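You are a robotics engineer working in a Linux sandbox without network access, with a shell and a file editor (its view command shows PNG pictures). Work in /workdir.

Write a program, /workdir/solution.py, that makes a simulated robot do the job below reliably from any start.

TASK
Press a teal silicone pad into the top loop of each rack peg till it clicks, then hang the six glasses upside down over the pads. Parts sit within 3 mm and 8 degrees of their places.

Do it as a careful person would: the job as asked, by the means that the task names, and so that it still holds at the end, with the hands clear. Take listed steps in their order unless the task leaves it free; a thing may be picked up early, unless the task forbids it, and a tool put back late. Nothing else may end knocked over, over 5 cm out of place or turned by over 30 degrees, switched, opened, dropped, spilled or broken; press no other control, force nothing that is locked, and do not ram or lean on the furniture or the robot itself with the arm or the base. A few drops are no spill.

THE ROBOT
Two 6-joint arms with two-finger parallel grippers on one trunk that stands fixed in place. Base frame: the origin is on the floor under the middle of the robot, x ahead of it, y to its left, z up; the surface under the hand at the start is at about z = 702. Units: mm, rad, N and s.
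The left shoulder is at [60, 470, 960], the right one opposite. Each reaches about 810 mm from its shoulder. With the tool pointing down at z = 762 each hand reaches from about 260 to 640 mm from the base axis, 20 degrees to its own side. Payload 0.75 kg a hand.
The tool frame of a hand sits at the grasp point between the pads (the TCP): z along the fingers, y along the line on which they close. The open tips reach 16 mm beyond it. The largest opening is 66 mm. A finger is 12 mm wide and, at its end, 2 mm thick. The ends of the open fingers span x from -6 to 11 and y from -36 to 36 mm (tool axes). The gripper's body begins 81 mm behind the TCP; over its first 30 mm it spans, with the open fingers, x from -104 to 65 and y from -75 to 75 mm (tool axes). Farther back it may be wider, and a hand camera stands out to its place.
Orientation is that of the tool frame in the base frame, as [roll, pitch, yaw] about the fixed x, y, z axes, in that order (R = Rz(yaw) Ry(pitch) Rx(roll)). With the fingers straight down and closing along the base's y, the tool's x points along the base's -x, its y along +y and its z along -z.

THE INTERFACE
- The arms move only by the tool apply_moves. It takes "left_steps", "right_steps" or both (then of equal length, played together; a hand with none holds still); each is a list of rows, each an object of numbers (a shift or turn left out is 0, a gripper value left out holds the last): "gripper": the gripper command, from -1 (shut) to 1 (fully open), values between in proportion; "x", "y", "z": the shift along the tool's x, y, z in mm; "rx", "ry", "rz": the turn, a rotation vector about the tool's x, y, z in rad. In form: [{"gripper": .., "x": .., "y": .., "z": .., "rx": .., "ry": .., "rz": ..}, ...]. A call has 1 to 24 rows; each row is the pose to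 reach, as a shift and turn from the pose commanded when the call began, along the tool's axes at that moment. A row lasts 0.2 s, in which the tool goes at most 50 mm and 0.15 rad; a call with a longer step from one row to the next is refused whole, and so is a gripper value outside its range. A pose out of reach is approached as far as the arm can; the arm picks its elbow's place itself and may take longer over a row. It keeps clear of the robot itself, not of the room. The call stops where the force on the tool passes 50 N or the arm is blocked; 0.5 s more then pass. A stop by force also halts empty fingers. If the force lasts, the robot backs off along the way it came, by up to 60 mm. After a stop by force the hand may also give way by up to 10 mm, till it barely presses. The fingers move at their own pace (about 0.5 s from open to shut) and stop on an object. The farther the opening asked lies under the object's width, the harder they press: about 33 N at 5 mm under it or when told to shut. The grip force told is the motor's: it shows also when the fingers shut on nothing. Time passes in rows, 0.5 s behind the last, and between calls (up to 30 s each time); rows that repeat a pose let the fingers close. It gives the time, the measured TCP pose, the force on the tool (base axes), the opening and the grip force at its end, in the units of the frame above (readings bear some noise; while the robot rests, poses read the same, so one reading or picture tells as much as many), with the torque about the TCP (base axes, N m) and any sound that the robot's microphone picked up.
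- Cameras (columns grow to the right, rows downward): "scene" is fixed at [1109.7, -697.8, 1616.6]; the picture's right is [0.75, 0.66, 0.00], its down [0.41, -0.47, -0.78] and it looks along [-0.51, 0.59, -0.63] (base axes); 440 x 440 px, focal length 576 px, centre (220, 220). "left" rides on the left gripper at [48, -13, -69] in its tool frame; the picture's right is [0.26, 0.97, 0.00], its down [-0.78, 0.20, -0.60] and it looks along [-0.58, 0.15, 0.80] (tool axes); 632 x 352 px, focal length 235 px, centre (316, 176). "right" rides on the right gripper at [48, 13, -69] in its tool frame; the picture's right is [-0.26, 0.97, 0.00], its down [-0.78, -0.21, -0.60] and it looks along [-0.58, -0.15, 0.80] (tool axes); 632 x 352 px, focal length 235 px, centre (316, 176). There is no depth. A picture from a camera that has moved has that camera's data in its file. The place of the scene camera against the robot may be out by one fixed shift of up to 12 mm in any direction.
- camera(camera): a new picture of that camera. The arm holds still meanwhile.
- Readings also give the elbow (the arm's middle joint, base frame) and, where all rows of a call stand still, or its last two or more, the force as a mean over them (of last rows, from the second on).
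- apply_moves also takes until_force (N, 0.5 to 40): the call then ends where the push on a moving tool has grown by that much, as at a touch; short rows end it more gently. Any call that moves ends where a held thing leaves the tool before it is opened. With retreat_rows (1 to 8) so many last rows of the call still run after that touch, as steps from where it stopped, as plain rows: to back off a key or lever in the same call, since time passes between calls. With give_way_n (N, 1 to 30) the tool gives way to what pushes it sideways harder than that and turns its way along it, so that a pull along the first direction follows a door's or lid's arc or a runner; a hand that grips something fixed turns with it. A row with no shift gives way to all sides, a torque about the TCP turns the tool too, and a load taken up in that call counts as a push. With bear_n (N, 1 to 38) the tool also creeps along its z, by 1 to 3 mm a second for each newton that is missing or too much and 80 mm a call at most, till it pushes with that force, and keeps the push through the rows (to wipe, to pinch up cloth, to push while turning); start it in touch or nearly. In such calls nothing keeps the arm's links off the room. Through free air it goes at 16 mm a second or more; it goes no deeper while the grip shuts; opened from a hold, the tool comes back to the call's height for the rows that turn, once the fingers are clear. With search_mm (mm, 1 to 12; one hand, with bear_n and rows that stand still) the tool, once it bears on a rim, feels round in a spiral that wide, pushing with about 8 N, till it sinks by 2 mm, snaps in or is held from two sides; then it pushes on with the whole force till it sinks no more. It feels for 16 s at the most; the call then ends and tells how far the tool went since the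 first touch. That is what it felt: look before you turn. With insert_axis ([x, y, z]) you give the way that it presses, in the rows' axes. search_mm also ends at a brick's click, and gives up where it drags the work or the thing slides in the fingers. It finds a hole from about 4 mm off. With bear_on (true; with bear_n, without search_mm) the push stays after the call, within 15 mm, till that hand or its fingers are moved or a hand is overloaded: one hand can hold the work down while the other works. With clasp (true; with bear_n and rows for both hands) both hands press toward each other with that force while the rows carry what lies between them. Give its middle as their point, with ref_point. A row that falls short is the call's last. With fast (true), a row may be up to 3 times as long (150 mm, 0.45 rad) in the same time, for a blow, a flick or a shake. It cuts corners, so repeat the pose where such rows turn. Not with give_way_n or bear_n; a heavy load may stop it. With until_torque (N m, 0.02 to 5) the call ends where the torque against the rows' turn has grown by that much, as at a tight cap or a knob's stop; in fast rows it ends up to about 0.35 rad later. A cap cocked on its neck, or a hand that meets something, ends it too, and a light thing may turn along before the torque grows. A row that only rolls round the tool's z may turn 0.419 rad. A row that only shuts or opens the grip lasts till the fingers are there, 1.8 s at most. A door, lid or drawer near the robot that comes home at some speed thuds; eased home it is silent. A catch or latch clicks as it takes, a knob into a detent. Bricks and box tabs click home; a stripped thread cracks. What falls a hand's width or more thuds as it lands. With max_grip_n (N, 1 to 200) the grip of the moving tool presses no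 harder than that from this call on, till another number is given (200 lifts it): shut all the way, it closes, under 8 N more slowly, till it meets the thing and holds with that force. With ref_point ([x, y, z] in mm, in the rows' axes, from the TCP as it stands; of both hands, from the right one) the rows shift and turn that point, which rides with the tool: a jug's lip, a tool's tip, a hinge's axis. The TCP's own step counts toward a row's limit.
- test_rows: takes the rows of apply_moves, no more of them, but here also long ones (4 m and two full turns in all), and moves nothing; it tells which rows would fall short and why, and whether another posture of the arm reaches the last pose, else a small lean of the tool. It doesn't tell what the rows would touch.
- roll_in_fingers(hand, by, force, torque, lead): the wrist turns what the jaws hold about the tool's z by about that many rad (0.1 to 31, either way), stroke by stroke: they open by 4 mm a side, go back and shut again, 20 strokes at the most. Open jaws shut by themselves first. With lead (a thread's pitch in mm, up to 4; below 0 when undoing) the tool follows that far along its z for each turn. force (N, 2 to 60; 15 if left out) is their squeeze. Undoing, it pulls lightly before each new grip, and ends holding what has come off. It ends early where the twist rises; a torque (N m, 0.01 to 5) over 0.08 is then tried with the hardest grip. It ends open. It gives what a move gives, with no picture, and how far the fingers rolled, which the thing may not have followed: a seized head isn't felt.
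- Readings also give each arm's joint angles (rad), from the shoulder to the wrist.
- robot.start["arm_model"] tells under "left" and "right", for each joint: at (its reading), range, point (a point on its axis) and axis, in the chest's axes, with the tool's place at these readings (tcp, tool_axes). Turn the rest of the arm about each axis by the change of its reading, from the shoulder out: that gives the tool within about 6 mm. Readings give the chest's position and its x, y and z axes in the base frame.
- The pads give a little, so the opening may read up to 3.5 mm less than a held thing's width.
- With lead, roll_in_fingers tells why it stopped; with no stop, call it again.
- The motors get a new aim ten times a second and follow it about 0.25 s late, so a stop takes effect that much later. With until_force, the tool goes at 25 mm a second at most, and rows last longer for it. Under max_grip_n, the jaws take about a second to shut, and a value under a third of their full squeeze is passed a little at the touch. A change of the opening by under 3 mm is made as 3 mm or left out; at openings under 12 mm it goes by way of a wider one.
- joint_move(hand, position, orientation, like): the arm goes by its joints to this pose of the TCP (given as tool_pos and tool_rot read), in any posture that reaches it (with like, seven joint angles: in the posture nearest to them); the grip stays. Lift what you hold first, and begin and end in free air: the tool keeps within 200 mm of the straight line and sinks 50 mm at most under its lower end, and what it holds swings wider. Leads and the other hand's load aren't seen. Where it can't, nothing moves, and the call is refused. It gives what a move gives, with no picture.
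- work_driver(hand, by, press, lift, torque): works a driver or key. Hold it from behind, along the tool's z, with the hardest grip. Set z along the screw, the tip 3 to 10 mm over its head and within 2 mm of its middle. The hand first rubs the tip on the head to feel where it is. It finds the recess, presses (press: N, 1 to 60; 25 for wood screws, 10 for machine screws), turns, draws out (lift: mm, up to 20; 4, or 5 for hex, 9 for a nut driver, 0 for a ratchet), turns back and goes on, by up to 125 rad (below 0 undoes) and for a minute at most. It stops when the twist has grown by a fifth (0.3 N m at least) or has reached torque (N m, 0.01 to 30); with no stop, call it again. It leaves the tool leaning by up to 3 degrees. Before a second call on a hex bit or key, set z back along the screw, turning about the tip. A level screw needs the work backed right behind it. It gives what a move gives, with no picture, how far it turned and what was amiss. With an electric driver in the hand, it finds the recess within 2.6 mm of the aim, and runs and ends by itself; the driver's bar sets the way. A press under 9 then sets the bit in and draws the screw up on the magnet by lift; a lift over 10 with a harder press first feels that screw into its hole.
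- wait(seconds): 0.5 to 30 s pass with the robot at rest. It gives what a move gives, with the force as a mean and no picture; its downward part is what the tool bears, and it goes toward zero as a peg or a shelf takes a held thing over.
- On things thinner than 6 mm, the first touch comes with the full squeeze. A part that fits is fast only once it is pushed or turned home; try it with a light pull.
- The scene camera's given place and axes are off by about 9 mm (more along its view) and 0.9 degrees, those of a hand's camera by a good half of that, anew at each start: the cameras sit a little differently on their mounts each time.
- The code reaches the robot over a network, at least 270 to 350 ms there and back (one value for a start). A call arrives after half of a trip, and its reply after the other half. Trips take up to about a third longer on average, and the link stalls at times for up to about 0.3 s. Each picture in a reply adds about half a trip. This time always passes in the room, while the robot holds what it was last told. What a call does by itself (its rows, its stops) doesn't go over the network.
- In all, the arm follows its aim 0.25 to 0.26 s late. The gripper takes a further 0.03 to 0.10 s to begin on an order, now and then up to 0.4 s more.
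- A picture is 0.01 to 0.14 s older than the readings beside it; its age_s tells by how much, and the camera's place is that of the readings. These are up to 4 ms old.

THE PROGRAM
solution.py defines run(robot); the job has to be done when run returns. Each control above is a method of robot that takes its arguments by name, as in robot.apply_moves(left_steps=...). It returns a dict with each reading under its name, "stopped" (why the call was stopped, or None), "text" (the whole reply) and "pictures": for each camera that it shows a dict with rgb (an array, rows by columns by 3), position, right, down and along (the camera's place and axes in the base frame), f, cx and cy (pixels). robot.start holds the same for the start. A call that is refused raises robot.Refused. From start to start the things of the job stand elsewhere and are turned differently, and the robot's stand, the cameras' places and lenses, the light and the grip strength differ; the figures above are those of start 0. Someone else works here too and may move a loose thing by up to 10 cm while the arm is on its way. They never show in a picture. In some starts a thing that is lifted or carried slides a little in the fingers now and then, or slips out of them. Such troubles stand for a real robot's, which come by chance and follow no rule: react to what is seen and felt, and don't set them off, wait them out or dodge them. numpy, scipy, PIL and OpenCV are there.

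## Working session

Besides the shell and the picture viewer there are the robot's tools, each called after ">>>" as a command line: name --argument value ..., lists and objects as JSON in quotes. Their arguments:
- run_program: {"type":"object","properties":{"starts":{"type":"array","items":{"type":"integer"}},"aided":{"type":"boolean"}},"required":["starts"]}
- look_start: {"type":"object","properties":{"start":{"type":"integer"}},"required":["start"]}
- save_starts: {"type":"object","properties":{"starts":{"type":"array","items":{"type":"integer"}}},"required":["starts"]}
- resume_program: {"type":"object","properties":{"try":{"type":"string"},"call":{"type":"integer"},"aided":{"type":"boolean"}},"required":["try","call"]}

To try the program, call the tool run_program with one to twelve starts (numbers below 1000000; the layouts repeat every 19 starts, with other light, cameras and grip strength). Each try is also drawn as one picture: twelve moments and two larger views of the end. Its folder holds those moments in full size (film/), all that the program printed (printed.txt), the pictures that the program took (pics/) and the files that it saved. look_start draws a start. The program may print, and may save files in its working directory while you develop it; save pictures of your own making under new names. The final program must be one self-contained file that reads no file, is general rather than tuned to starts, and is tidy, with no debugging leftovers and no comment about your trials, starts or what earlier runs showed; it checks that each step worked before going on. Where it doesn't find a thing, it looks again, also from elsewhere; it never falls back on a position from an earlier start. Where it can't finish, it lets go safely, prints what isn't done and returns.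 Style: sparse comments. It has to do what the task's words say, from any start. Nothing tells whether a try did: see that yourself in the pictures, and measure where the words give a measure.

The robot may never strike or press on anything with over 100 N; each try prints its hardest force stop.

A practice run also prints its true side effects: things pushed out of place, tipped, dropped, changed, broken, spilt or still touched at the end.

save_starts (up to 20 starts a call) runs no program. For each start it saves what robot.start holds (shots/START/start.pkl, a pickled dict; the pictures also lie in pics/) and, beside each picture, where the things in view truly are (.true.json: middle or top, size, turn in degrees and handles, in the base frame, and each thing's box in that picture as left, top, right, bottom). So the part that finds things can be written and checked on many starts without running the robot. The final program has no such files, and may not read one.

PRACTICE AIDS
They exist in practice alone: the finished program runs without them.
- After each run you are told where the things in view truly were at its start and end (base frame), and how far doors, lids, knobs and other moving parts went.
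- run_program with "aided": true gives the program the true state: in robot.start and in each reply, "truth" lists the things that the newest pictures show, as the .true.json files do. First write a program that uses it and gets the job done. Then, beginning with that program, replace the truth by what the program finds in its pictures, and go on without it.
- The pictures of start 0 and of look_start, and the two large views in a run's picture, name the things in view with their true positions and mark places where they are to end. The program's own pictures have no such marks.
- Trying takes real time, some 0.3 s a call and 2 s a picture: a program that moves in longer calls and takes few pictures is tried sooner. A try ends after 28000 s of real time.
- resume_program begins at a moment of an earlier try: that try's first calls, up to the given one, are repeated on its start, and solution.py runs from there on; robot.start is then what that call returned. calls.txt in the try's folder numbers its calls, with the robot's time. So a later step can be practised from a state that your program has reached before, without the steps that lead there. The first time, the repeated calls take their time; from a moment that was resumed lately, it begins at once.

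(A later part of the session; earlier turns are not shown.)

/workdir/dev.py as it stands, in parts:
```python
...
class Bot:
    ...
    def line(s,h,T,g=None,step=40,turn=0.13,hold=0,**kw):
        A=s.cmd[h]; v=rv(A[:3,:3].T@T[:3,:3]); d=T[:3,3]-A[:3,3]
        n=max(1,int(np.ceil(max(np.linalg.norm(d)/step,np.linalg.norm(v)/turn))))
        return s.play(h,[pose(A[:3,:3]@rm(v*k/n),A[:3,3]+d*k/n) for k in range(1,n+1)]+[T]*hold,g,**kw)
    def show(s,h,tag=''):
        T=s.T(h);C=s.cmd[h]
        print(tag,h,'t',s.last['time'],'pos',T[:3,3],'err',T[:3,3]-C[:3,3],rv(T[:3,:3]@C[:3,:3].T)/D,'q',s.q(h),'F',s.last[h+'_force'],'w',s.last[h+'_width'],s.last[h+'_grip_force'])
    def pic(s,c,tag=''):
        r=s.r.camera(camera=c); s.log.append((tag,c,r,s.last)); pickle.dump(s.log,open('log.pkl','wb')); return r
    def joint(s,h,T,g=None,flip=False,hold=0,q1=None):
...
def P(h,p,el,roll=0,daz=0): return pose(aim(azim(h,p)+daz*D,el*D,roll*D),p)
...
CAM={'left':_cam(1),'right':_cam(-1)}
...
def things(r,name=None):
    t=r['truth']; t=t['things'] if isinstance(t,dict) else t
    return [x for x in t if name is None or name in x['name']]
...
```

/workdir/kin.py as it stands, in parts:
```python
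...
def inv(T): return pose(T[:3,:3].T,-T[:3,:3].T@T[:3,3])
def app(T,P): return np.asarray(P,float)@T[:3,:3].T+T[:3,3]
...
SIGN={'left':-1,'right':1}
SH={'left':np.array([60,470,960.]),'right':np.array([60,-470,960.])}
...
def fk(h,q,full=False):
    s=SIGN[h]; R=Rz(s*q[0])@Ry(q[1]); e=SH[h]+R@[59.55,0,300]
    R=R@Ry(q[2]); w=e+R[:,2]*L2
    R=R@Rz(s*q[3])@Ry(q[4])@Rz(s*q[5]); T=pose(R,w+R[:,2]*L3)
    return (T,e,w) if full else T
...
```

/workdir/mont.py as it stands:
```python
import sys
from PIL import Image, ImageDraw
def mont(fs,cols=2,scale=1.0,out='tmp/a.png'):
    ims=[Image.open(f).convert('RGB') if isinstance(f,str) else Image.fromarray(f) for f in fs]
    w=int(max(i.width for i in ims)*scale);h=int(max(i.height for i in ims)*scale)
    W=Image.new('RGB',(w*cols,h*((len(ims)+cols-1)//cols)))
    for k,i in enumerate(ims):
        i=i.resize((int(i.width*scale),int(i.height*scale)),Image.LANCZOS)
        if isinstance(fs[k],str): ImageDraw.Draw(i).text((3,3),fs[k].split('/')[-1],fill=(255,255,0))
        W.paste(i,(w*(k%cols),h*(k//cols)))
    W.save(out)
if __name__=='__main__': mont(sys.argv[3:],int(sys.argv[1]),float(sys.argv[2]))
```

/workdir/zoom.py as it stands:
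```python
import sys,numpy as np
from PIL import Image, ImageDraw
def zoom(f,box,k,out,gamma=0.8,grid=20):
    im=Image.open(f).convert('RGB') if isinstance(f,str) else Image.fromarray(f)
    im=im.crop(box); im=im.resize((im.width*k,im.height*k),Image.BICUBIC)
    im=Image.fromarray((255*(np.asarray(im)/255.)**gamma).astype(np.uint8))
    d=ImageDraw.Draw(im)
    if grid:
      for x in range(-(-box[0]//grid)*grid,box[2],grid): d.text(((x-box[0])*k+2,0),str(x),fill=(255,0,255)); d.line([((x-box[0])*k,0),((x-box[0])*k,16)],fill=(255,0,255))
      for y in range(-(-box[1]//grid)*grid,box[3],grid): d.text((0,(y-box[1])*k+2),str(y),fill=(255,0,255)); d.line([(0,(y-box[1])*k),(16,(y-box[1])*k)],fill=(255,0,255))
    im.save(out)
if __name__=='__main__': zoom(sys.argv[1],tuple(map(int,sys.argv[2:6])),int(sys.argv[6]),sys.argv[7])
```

>>> run_program --starts '[0]' --aided true

```text
start 0: the program ran to its end; ended at 18 s after 17 calls; force stops 0; side effects: none; picture: runs/006_start0/film.png
truly, at the start (base frame, mm): embossed glass middle [382.0, 405.0, 754.0], turned -75.0 degrees; embossed glass middle [507.0, 433.0, 754.0], turned -70.0 degrees; embossed glass middle [414.0, 233.0, 754.0], turned -18.0 degrees; embossed glass middle [552.0, 224.0, 754.0], turned 31.0 degrees; embossed glass middle [694.0, 382.0, 754.0], turned 76.0 degrees; embossed glass middle [756.0, 221.0, 754.0], turned -162.0 degrees; silicone pad middle [433.0, -37.0, 709.0], turned 77.0 degrees; silicone pad middle [472.0, -287.0, 709.0], turned -97.0 degrees; silicone pad middle [320.0, -17.0, 709.0], turned -104.0 degrees; silicone pad middle [406.0, -137.0, 709.0], turned 27.0 degrees; silicone pad middle [473.0, -222.0, 709.0], turned 86.0 degrees; silicone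 pad middle [531.0, -302.0, 709.0], turned -85.0 degrees; glass rack middle [574.0, 17.0, 816.0], turned -85.0 degrees; drip tray middle [574.0, 17.0, 709.0], turned -85.0 degrees; folded paper middle [580.0, -283.0, 707.0], its own corners [[577.0, -220.0, 714.0], [576.0, -346.0, 702.0], [583.0, -346.0, 702.0], [583.0, -220.0, 714.0]], 100% lying open
truly, at the end (base frame, mm): embossed glass middle [382.0, 405.0, 754.0], turned -75.0 degrees; embossed glass middle [507.0, 433.0, 754.0], turned -70.0 degrees; embossed glass middle [414.0, 233.0, 754.0], turned -18.0 degrees; embossed glass middle [552.0, 224.0, 754.0], turned 31.0 degrees; embossed glass middle [694.0, 382.0, 754.0], turned 76.0 degrees; embossed glass middle [756.0, 221.0, 754.0], turned -162.0 degrees; silicone pad middle [433.0, -37.0, 709.0], turned 77.0 degrees; silicone pad middle [472.0, -287.0, 709.0], turned -97.0 degrees; silicone pad middle [320.0, -17.0, 709.0], turned -104.0 degrees; silicone pad middle [406.0, -137.0, 709.0], turned 27.0 degrees; silicone pad middle [473.0, -222.0, 709.0], turned 86.0 degrees; silicone pad middle [531.0, -302.0, 709.0], turned -85.0 degrees; glass rack middle [573.0, -10.0, 816.0], turned -85.0 degrees; folded paper middle [580.0, -283.0, 707.0], its own corners [[577.0, -220.0, 714.0], [576.0, -346.0, 702.0], [583.0, -346.0, 702.0], [583.0, -220.0, 714.0]], 100% lying open; folded paper middle [675.0, -202.0, 707.0], its own corners [[598.0, -230.0, 702.0], [705.0, -219.0, 702.0], [689.0, -170.0, 702.0], [596.0, -224.0, 702.0]], 100% lying open; folded paper middle [643.0, -311.0, 709.0], its own corners [[582.0, -304.0, 707.0], [671.0, -334.0, 707.0], [676.0, -298.0, 704.0], [583.0, -298.0, 707.0]], 100% lying open
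at right t 4.5 pos [ 573.7 -110.8  889.7] err [-5.3 -0.8 -0.3] [0.099 0.913 0.162] q [ 0.607  0.635  1.353  0.019  0.468 -0.012] F [-8.4, -4.7, 1.4] w 43.0 0.0
[(' rack', [574.0, 17.0, 816.0], -85.0, 0), (' tray', [574.0, 17.0, 709.0], -85.0, 0)]
grip right t 7.2 pos [ 574.5 -110.8  890. ] err [-4.5 -0.8  0. ] [-0.092  0.643  0.307] q [ 0.607  0.637  1.351  0.014  0.466 -0.012] F [-8.5, -5.5, 1.5] w 4.4 33.0
[(' rack', [574.0, 17.0, 816.0], -85.0, 0), (' tray', [574.0, 17.0, 709.0], -85.0, 0)]
pull right t 9.7 pos [ 574.6 -112.1  890. ] err [-4.4 12.9  0. ] [ 0.641 -0.032  0.895] q [ 0.6    0.63   1.37   0.051  0.438 -0.058] F [8.9, 8.5, 1.1] w 4.4 33.2
[(' rack', [575.0, 16.0, 816.0], -85.0, 0), (' tray', [574.0, 17.0, 709.0], -85.0, 0)]
pull right t 11.5 pos [ 572.7 -124.4  889.6] err [-6.3 15.6 -0.4] [0.758 0.261 1.231] q [ 0.579  0.606  1.415  0.101  0.422 -0.12 ] F [8.9, 9.1, 0.7] w 4.4 32.7
[(' rack', [573.0, 4.0, 817.0], -85.0, 0), (' tray', [573.0, 6.0, 709.0], -85.0, 0)]
pull right t 13.4 pos [ 572.6 -137.4  889.8] err [-6.4 17.6 -0.2] [0.693 0.356 1.402] q [ 0.557  0.585  1.454  0.148  0.41  -0.185] F [8.3, 10.0, 0.5] w 4.4 32.7
[(' rack', [573.0, -10.0, 817.0], -85.0, 0), (' tray', [573.0, -8.0, 709.0], -85.0, 0)]
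end right t 17.7 pos [ 542.4 -176.1  936.7] err [ 0.372  4.545 -6.923] [0.062 0.888 0.182] q [ 0.525  0.379  1.623  0.138  0.461 -0.183] F [7.5, 4.9, -1.9] w 49.1 0.1
[(' rack', [573.0, -10.0, 816.0], -85.0, 0)]
time: 17.7
left_tool_pos: [367.3, 303.6, 1021.4]
left_tool_rot: [3.129, -0.018, 3.14]
left_force: [0.7, 0.7, 0.7]
left_torque: [-0.04, 0.05, -0.01]
left_width: 66.0
left_grip_force: 0.0
left_joint angles: [0.497, -0.01, 0.0, 1.714, -0.002, 1.461, 0.494]
left_elbow: [109.9, 443.0, 1260.9]
right_tool_pos: [542.4, -176.1, 936.7]
right_tool_rot: [3.129, 0.686, -2.54]
right_force: [7.5, 4.9, -1.9]
right_torque: [0.04, -0.08, -0.06]
right_width: 49.1
right_grip_force: 0.1
right_joint angles: [0.525, 0.379, 0.0, 1.623, 0.138, 0.461, -0.183]
right_elbow: [204.0, -386.9, 1217.0]
right joints allow a turn about the tool's z of: [3.142, -2.793]
chest position: [-0.1, 0.1, 959.8]
chest axes: [[1.0, 0.0, 0.0], [0.0, 1.0, 0.0], [0.0, 0.0, 1.0]]
```

>>> save_starts --starts '[19,20,21,22,23,24,25,26,27,28,29,30,31,32,33,34,35,36,37,38]'

```text
shots/19: start.pkl, pics/000_scene.true.json, pics/000_right.true.json, pics/000_left.true.json
shots/20: start.pkl, pics/000_scene.true.json, pics/000_right.true.json, pics/000_left.true.json
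shots/21: start.pkl, pics/000_scene.true.json, pics/000_right.true.json, pics/000_left.true.json
shots/22: start.pkl, pics/000_scene.true.json, pics/000_right.true.json, pics/000_left.true.json
shots/23: start.pkl, pics/000_scene.true.json, pics/000_right.true.json, pics/000_left.true.json
shots/24: start.pkl, pics/000_scene.true.json, pics/000_right.true.json, pics/000_left.true.json
shots/25: start.pkl, pics/000_scene.true.json, pics/000_right.true.json, pics/000_left.true.json
shots/26: start.pkl, pics/000_scene.true.json, pics/000_right.true.json, pics/000_left.true.json
shots/27: start.pkl, pics/000_scene.true.json, pics/000_right.true.json, pics/000_left.true.json
shots/28: start.pkl, pics/000_scene.true.json, pics/000_right.true.json, pics/000_left.true.json
shots/29: start.pkl, pics/000_scene.true.json, pics/000_right.true.json, pics/000_left.true.json
shots/30: start.pkl, pics/000_scene.true.json, pics/000_right.true.json, pics/000_left.true.json
shots/31: start.pkl, pics/000_scene.true.json, pics/000_right.true.json, pics/000_left.true.json
shots/32: start.pkl, pics/000_scene.true.json, pics/000_right.true.json, pics/000_left.true.json
shots/33: start.pkl, pics/000_scene.true.json, pics/000_right.true.json, pics/000_left.true.json
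shots/34: start.pkl, pics/000_scene.true.json, pics/000_right.true.json, pics/000_left.true.json
shots/35: start.pkl, pics/000_scene.true.json, pics/000_right.true.json, pics/000_left.true.json
shots/36: start.pkl, pics/000_scene.true.json, pics/000_right.true.json, pics/000_left.true.json
shots/37: start.pkl, pics/000_scene.true.json, pics/000_right.true.json, pics/000_left.true.json
shots/38: start.pkl, pics/000_scene.true.json, pics/000_right.true.json, pics/000_left.true.json
```

```bash
cd /workdir && cat > tru.py <<'E'
import json,pickle,numpy as np
def truth(s):
    T={}
    for c in ['scene','left','right']:
        for t in json.load(open(f'/workdir/shots/{s}/pics/000_{c}.true.json'))['things']: T[(t['name'],tuple(t['centre']))]=t
    return {k:[t for t in T.values() if n in t['name']] for k,n in dict(rack='glass rack',glass='embossed',pad='silicone').items()}
def start(s): return pickle.load(open(f'/workdir/shots/{s}/start.pkl','rb'))
E
python3 -c "
from tru import *
for s in range(19):
  for k in (s,s+19):
    t=truth(k); d=start(k); print(k,t['rack'][0]['centre'],t['rack'][0]['yaw'],t['rack'][0]['size'],t['glass'][0]['centre'],t['pad'][0]['centre'],[p['tilt'] for p in t['pad']],d['pictures']['scene']['position'],d['left_tool_pos'])
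" | head -38 | cut -c1-190 | sed -n '1,8p;25,38p'
```

```text
0 [574.0, 17.0, 816.0] -85.0 [262.0, 171.0, 229.0] [382.0, 405.0, 754.0] [433.0, -37.0, 709.0] [0, 0, 0, 0, 0, 0] [1109.7 -697.8 1616.6] [367.3, 303.3, 1021.4]
19 [574.0, 17.0, 816.0] -85.0 [262.0, 171.0, 229.0] [382.0, 405.0, 754.0] [433.0, -37.0, 709.0] [0, 0, 0, 0, 0, 0] [1272.3 -314.5 1757.6] [390.2, 316.2, 1094.9]
1 [546.0, -65.0, 826.0] -91.0 [262.0, 171.0, 229.0] [371.0, 392.0, 764.0] [366.0, -76.0, 720.0] [0, 0, 0, 0, 0, 0] [ 763.  -457.8 1603.8] [309.8, 171.5, 1077.9]
20 [546.0, -65.0, 826.0] -91.0 [262.0, 171.0, 229.0] [371.0, 392.0, 764.0] [366.0, -76.0, 720.0] [0, 0, 0, 0, 0, 0] [ 657.6 -510.2 1611.5] [369.0, 195.7, 1020.2]
2 [521.0, 138.0, 823.0] -72.0 [262.0, 171.0, 229.0] [259.0, 490.0, 761.0] [417.0, -72.0, 717.0] [0, 0, 0, 0, 0, 0] [ 564.7 -538.7 1452.4] [389.9, 317.5, 1027.3]
21 [521.0, 138.0, 823.0] -72.0 [262.0, 171.0, 229.0] [260.0, 490.0, 761.0] [417.0, -72.0, 717.0] [0, 0, 0, 0, 0, 0] [ 820.5 -413.3 1474.5] [352.7, 309.6, 1000.4]
3 [560.0, -97.0, 817.0] -82.0 [262.0, 171.0, 229.0] [355.0, 323.0, 755.0] [382.0, 63.0, 711.0] [0, 0, 0, 0, 0, 0] [ 699.4 -474.  1594.2] [380.9, 171.6, 989.1]
22 [560.0, -97.0, 817.0] -82.0 [262.0, 171.0, 229.0] [355.0, 323.0, 755.0] [382.0, 63.0, 711.0] [0, 0, 0, 0, 0, 0] [ 887.4 -524.9 1435.4] [311.9, 168.9, 1082.6]
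12 [593.0, 11.0, 811.0] -78.0 [262.0, 171.0, 229.0] [375.0, 415.0, 748.0] [624.0, -192.0, 704.0] [0, 0, 0, 0, 0, 0] [ 843.2 -468.1 1623.1] [333.6, 116.8, 1029.1]
31 [593.0, 11.0, 811.0] -78.0 [262.0, 171.0, 229.0] [375.0, 415.0, 748.0] [624.0, -192.0, 704.0] [0, 0, 0, 0, 0, 0] [ 981.5 -417.7 1580.5] [318.2, 155.1, 1032.9]
13 [536.0, 110.0, 818.0] -79.0 [257.0, 168.0, 224.0] [332.0, 488.0, 757.0] [514.0, -230.0, 714.0] [0, 0, 0, 0, 0, 0] [1078.2 -209.6 1434.4] [368.2, 333.7, 1017.6]
32 [536.0, 110.0, 818.0] -79.0 [257.0, 168.0, 224.0] [332.0, 488.0, 757.0] [514.0, -230.0, 714.0] [0, 0, 0, 0, 0, 0] [1068.6 -242.5 1919.2] [340.9, 293.2, 1094.8]
14 [579.0, 20.0, 811.0] -84.0 [261.0, 170.0, 228.0] [410.0, 402.0, 749.0] [457.0, -197.0, 705.0] [0, 0, 0, 0, 0, 0] [1114.6 -135.4 1454.3] [305.3, 179.6, 1070.9]
33 [579.0, 20.0, 811.0] -84.0 [261.0, 170.0, 228.0] [410.0, 402.0, 749.0] [457.0, -197.0, 705.0] [0, 0, 0, 0, 0, 0] [ 997.1  -52.8 1589.9] [373.0, 306.9, 1004.3]
15 [599.0, -12.0, 812.0] -79.0 [262.0, 171.0, 229.0] [374.0, 353.0, 750.0] [564.0, -206.0, 706.0] [0, 0, 0, 0, 0, 0] [ 903.7 -112.4 1596.4] [386.8, 239.9, 1020.6]
34 [599.0, -12.0, 812.0] -79.0 [262.0, 171.0, 229.0] [374.0, 353.0, 750.0] [564.0, -206.0, 706.0] [0, 0, 0, 0, 0, 0] [ 875.2 -271.3 1553.3] [298.8, 189.3, 1080.8]
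16 [564.0, 1.0, 815.0] -80.0 [262.0, 171.0, 229.0] [355.0, 384.0, 752.0] [408.0, -72.0, 708.0] [0, 0, 0, 0, 0, 0] [ 564.4 -522.7 1552.8] [356.9, 218.1, 998.6]
35 [564.0, 1.0, 815.0] -80.0 [262.0, 171.0, 229.0] [355.0, 384.0, 752.0] [408.0, -72.0, 708.0] [0, 0, 0, 0, 0, 0] [ 793.1 1418.  1803.3] [354.7, 221.3, 989.3]
17 [554.0, 20.0, 824.0] -75.0 [254.0, 166.0, 222.0] [369.0, 39.0, 763.0] [380.0, -131.0, 720.0] [0, 0, 0, 0, 0, 0] [ 877.6  770.4 1379.6] [320.6, 148.6, 1022.1]
36 [554.0, 20.0, 824.0] -75.0 [254.0, 166.0, 222.0] [369.0, 39.0, 763.0] [380.0, -131.0, 720.0] [0, 0, 0, 0, 0, 0] [ 452.9 -523.7 1637.5] [333.8, 115.2, 1044.0]
18 [558.0, -45.0, 818.0] -86.0 [262.0, 171.0, 229.0] [438.0, 396.0, 756.0] [397.0, -367.0, 712.0] [0, 0, 0, 0, 0, 0] [1227.3  -73.1 1401.5] [332.3, 119.6, 994.0]
37 [558.0, -45.0, 818.0] -86.0 [262.0, 171.0, 229.0] [438.0, 396.0, 756.0] [397.0, -367.0, 712.0] [0, 0, 0, 0, 0, 0] [1047.9 -318.8 1585.1] [342.0, 695.1, 966.5]
```

View /workdir/runs/006_start0/film.png

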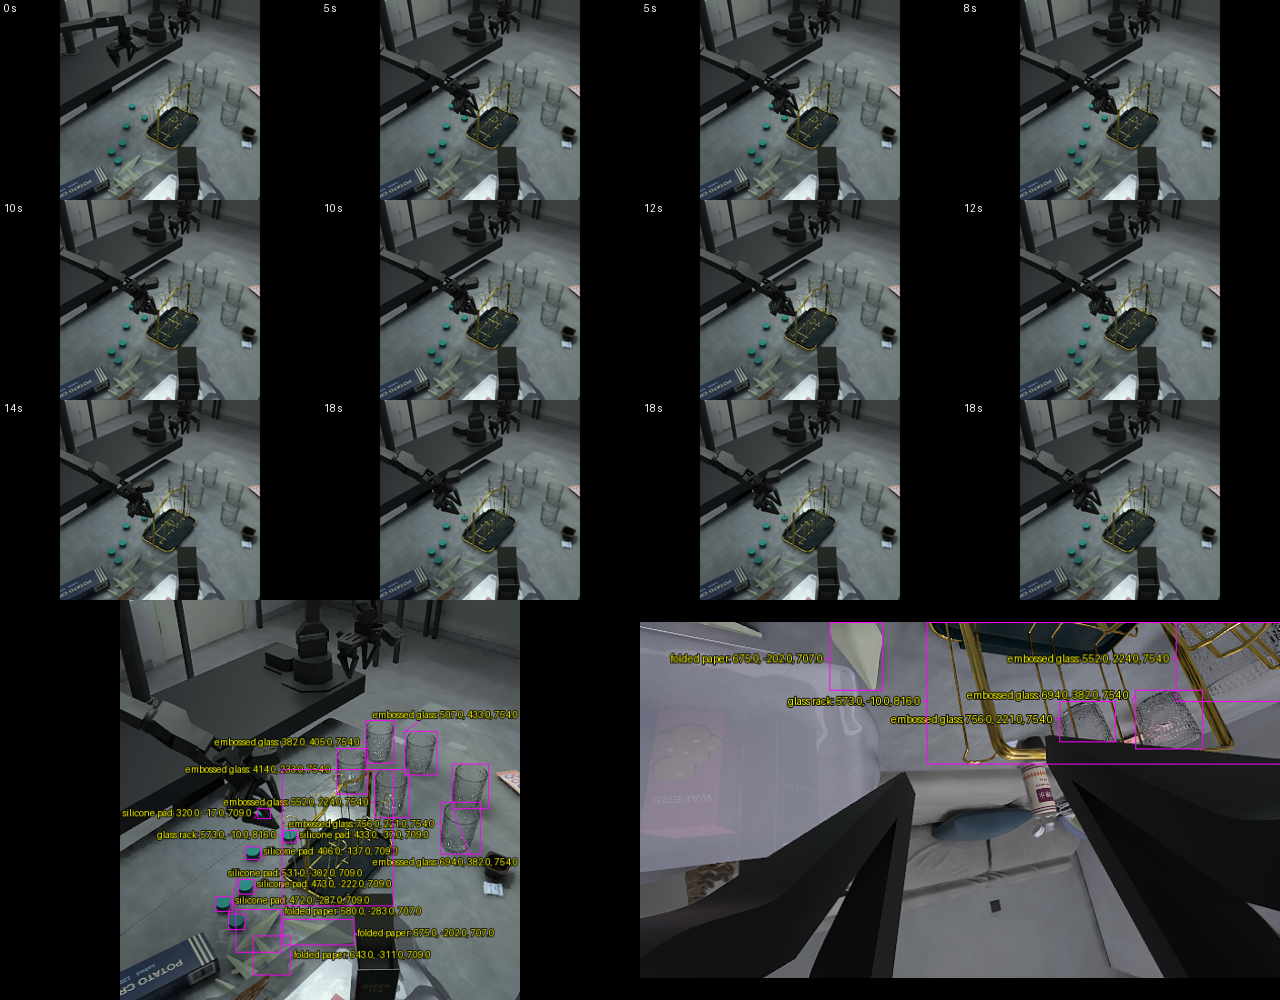

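```bash
cd /workdir && python3 -c "
from zoom import zoom
from PIL import Image
zoom('runs/003_start0/pics/015_right.png',(0,80,632,352),3,'tmp/z1.png',.55)
zoom('runs/003_start0/pics/015_right.png',(200,130,280,210),8,'tmp/z2.png',.5,10)
zoom('runs/003_start0/pics/015_right.png',(405,85,485,165),8,'tmp/z3.png',.5,10)
W=Image.new('RGB',(1896,816+640))
for f,p in zip('123',[(0,0),(200,816),(1000,816)]): W.paste(Image.open(f'tmp/z{f}.png'),p)
W.save('tmp/a.png')
from mont import mont
mont([f'shots/{s}/pics/000_{c}.png' for s,c in zip(range(1,17),['left','right']*8)],4,.72,'tmp/b.png')
"
```

```text
(no output)
```

View /workdir/tmp/a.png

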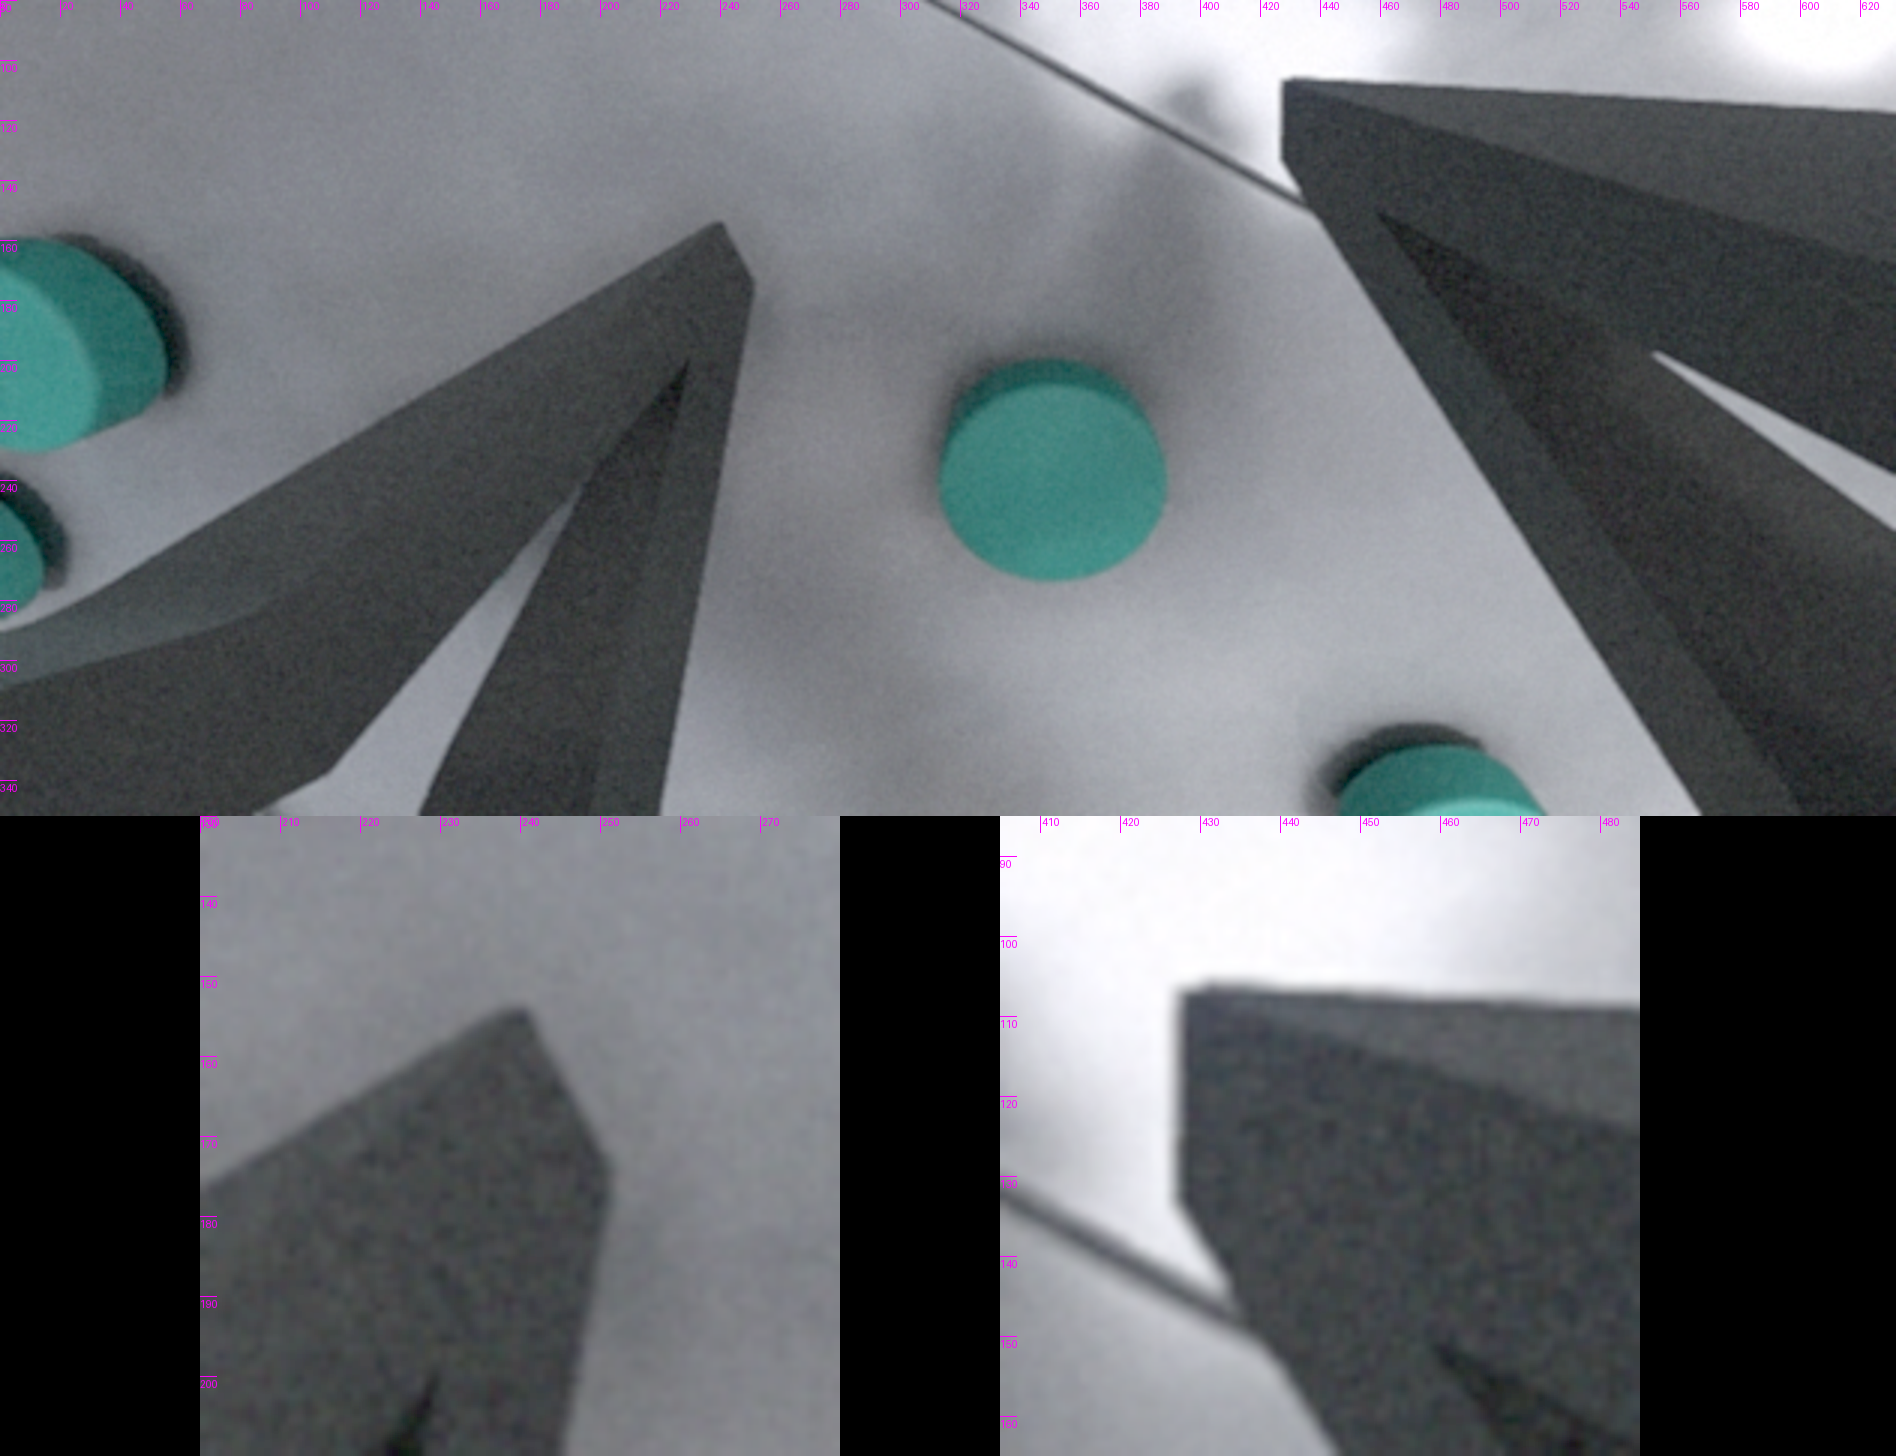

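View /workdir/tmp/b.png

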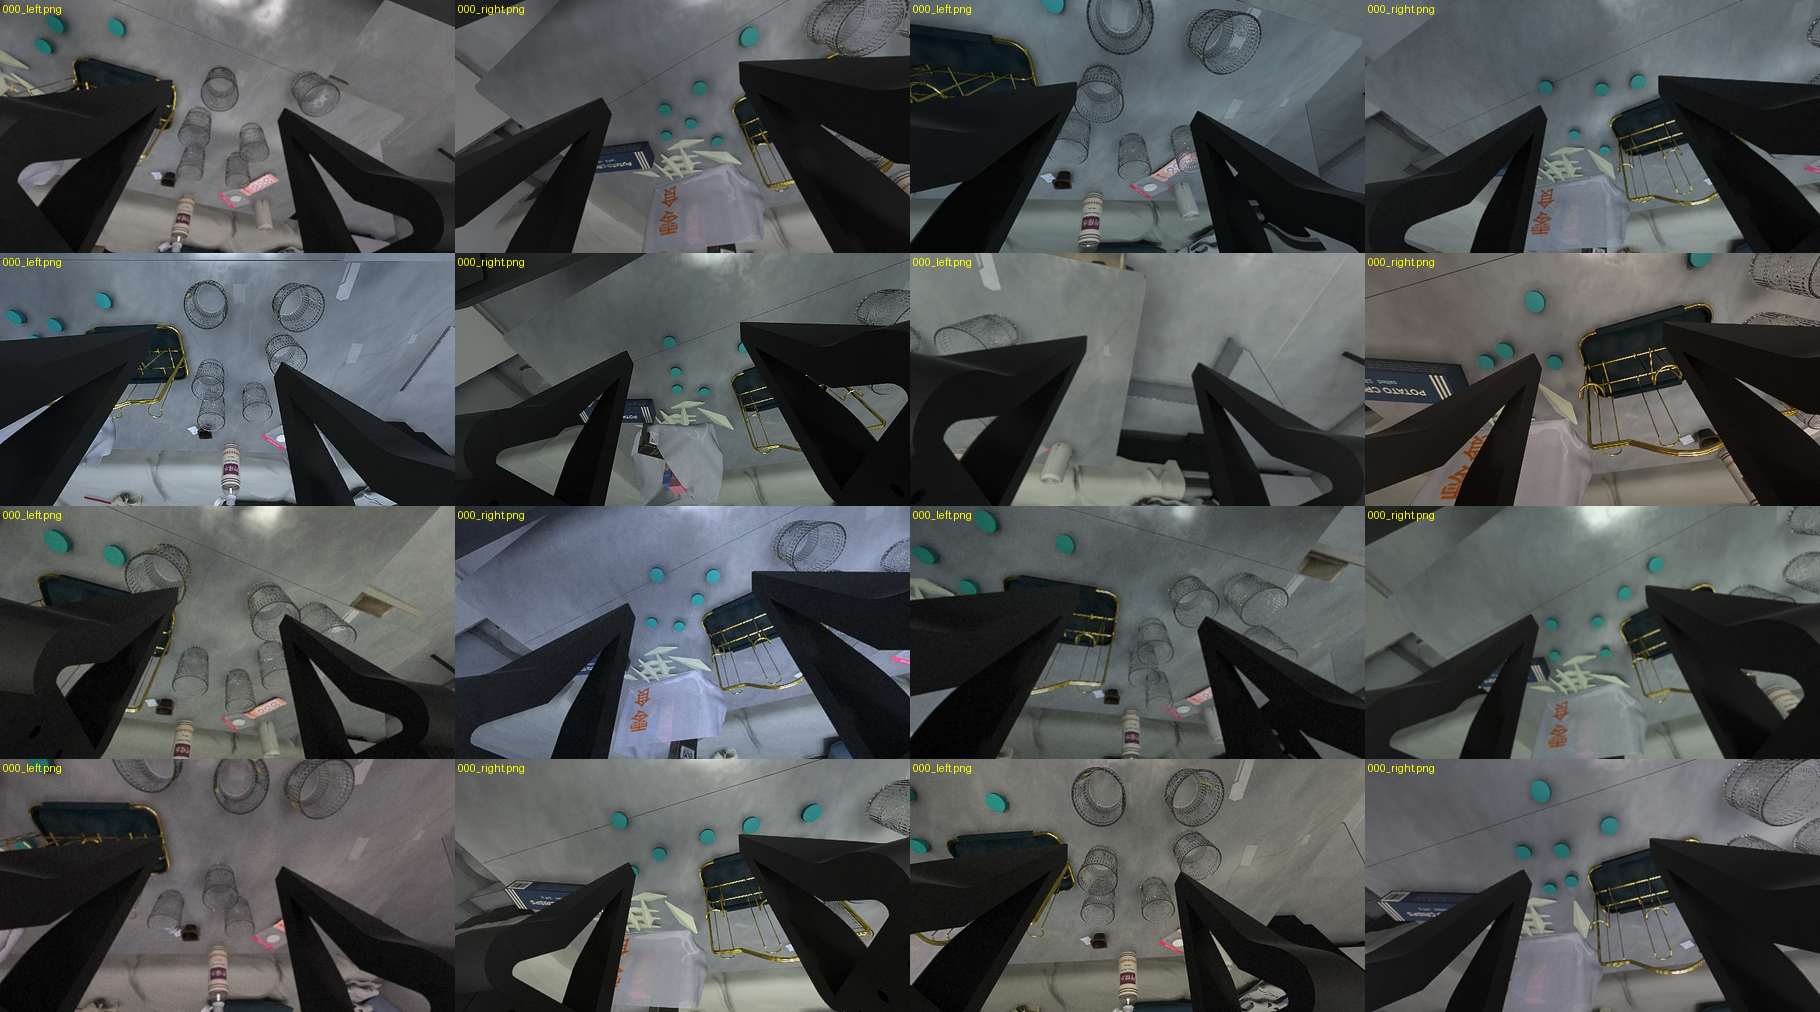

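```bash
cd /workdir && cat > solution.py <<'E'
import sys,os; sys.path.insert(0,'/workdir')
from dev import *
import time
def run(robot):
    b=Bot(robot); rk=things(robot.start,'rack')[0]; c=np.array(rk['centre']); rng=np.random.default_rng(int(abs(c[0])))
    park={h:P(h,(380,-SIGN[h]*560,1100),80) for h in SH}
    for h in SH:
        b.joint(h,P(h,(330,-SIGN[h]*300,1000),115))
        for g in (1,.4,-.2,-.7):
            b.line(h,b.cmd[h],g=g,hold=2); b.pic(h,'finger')
        b.joint(h,park[h],g=1)
    for h in SH:
        Q=[]
        while len(Q)<18:
            q=rng.uniform([0,-.8,.5,-2.2,.35,-2.9],[1.4,1,2.4,2.2,1.9,2.9])
            if len(Q)<8: q[3]*=.2
            T,e,w=fk(h,q,True); C=T@CAM[h]; v=app(inv(C),c)
            pts=app(T,[[0,0,16],[65,0,-80],[-104,0,-100],[0,75,-90],[0,-75,-90],[0,0,-200]])
            if pts[:,2].min()<975 or pts[:,0].min()<230 or v[2]<180 or v[2]>400 or abs(v[0]/v[2])>.3 or not -.5<v[1]/v[2]<-.1: continue
            Q.append(q)
        q=b.q(h)
        while Q:
            Q.sort(key=lambda x:np.abs(x-q).sum()); n=Q.pop(0)
            if min(app(fk(h,q+(n-q)*t),[[0,0,16],[65,0,-80],[-104,0,-100],[0,75,-90],[0,-75,-90]])[:,2].min() for t in np.linspace(0,1,20))<965: continue
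            q=n; b.joint(h,None,q1=q); b.show(h); b.pic(h,('view',q))
        b.joint(h,park[h])
E
```

```text
(no output)
```

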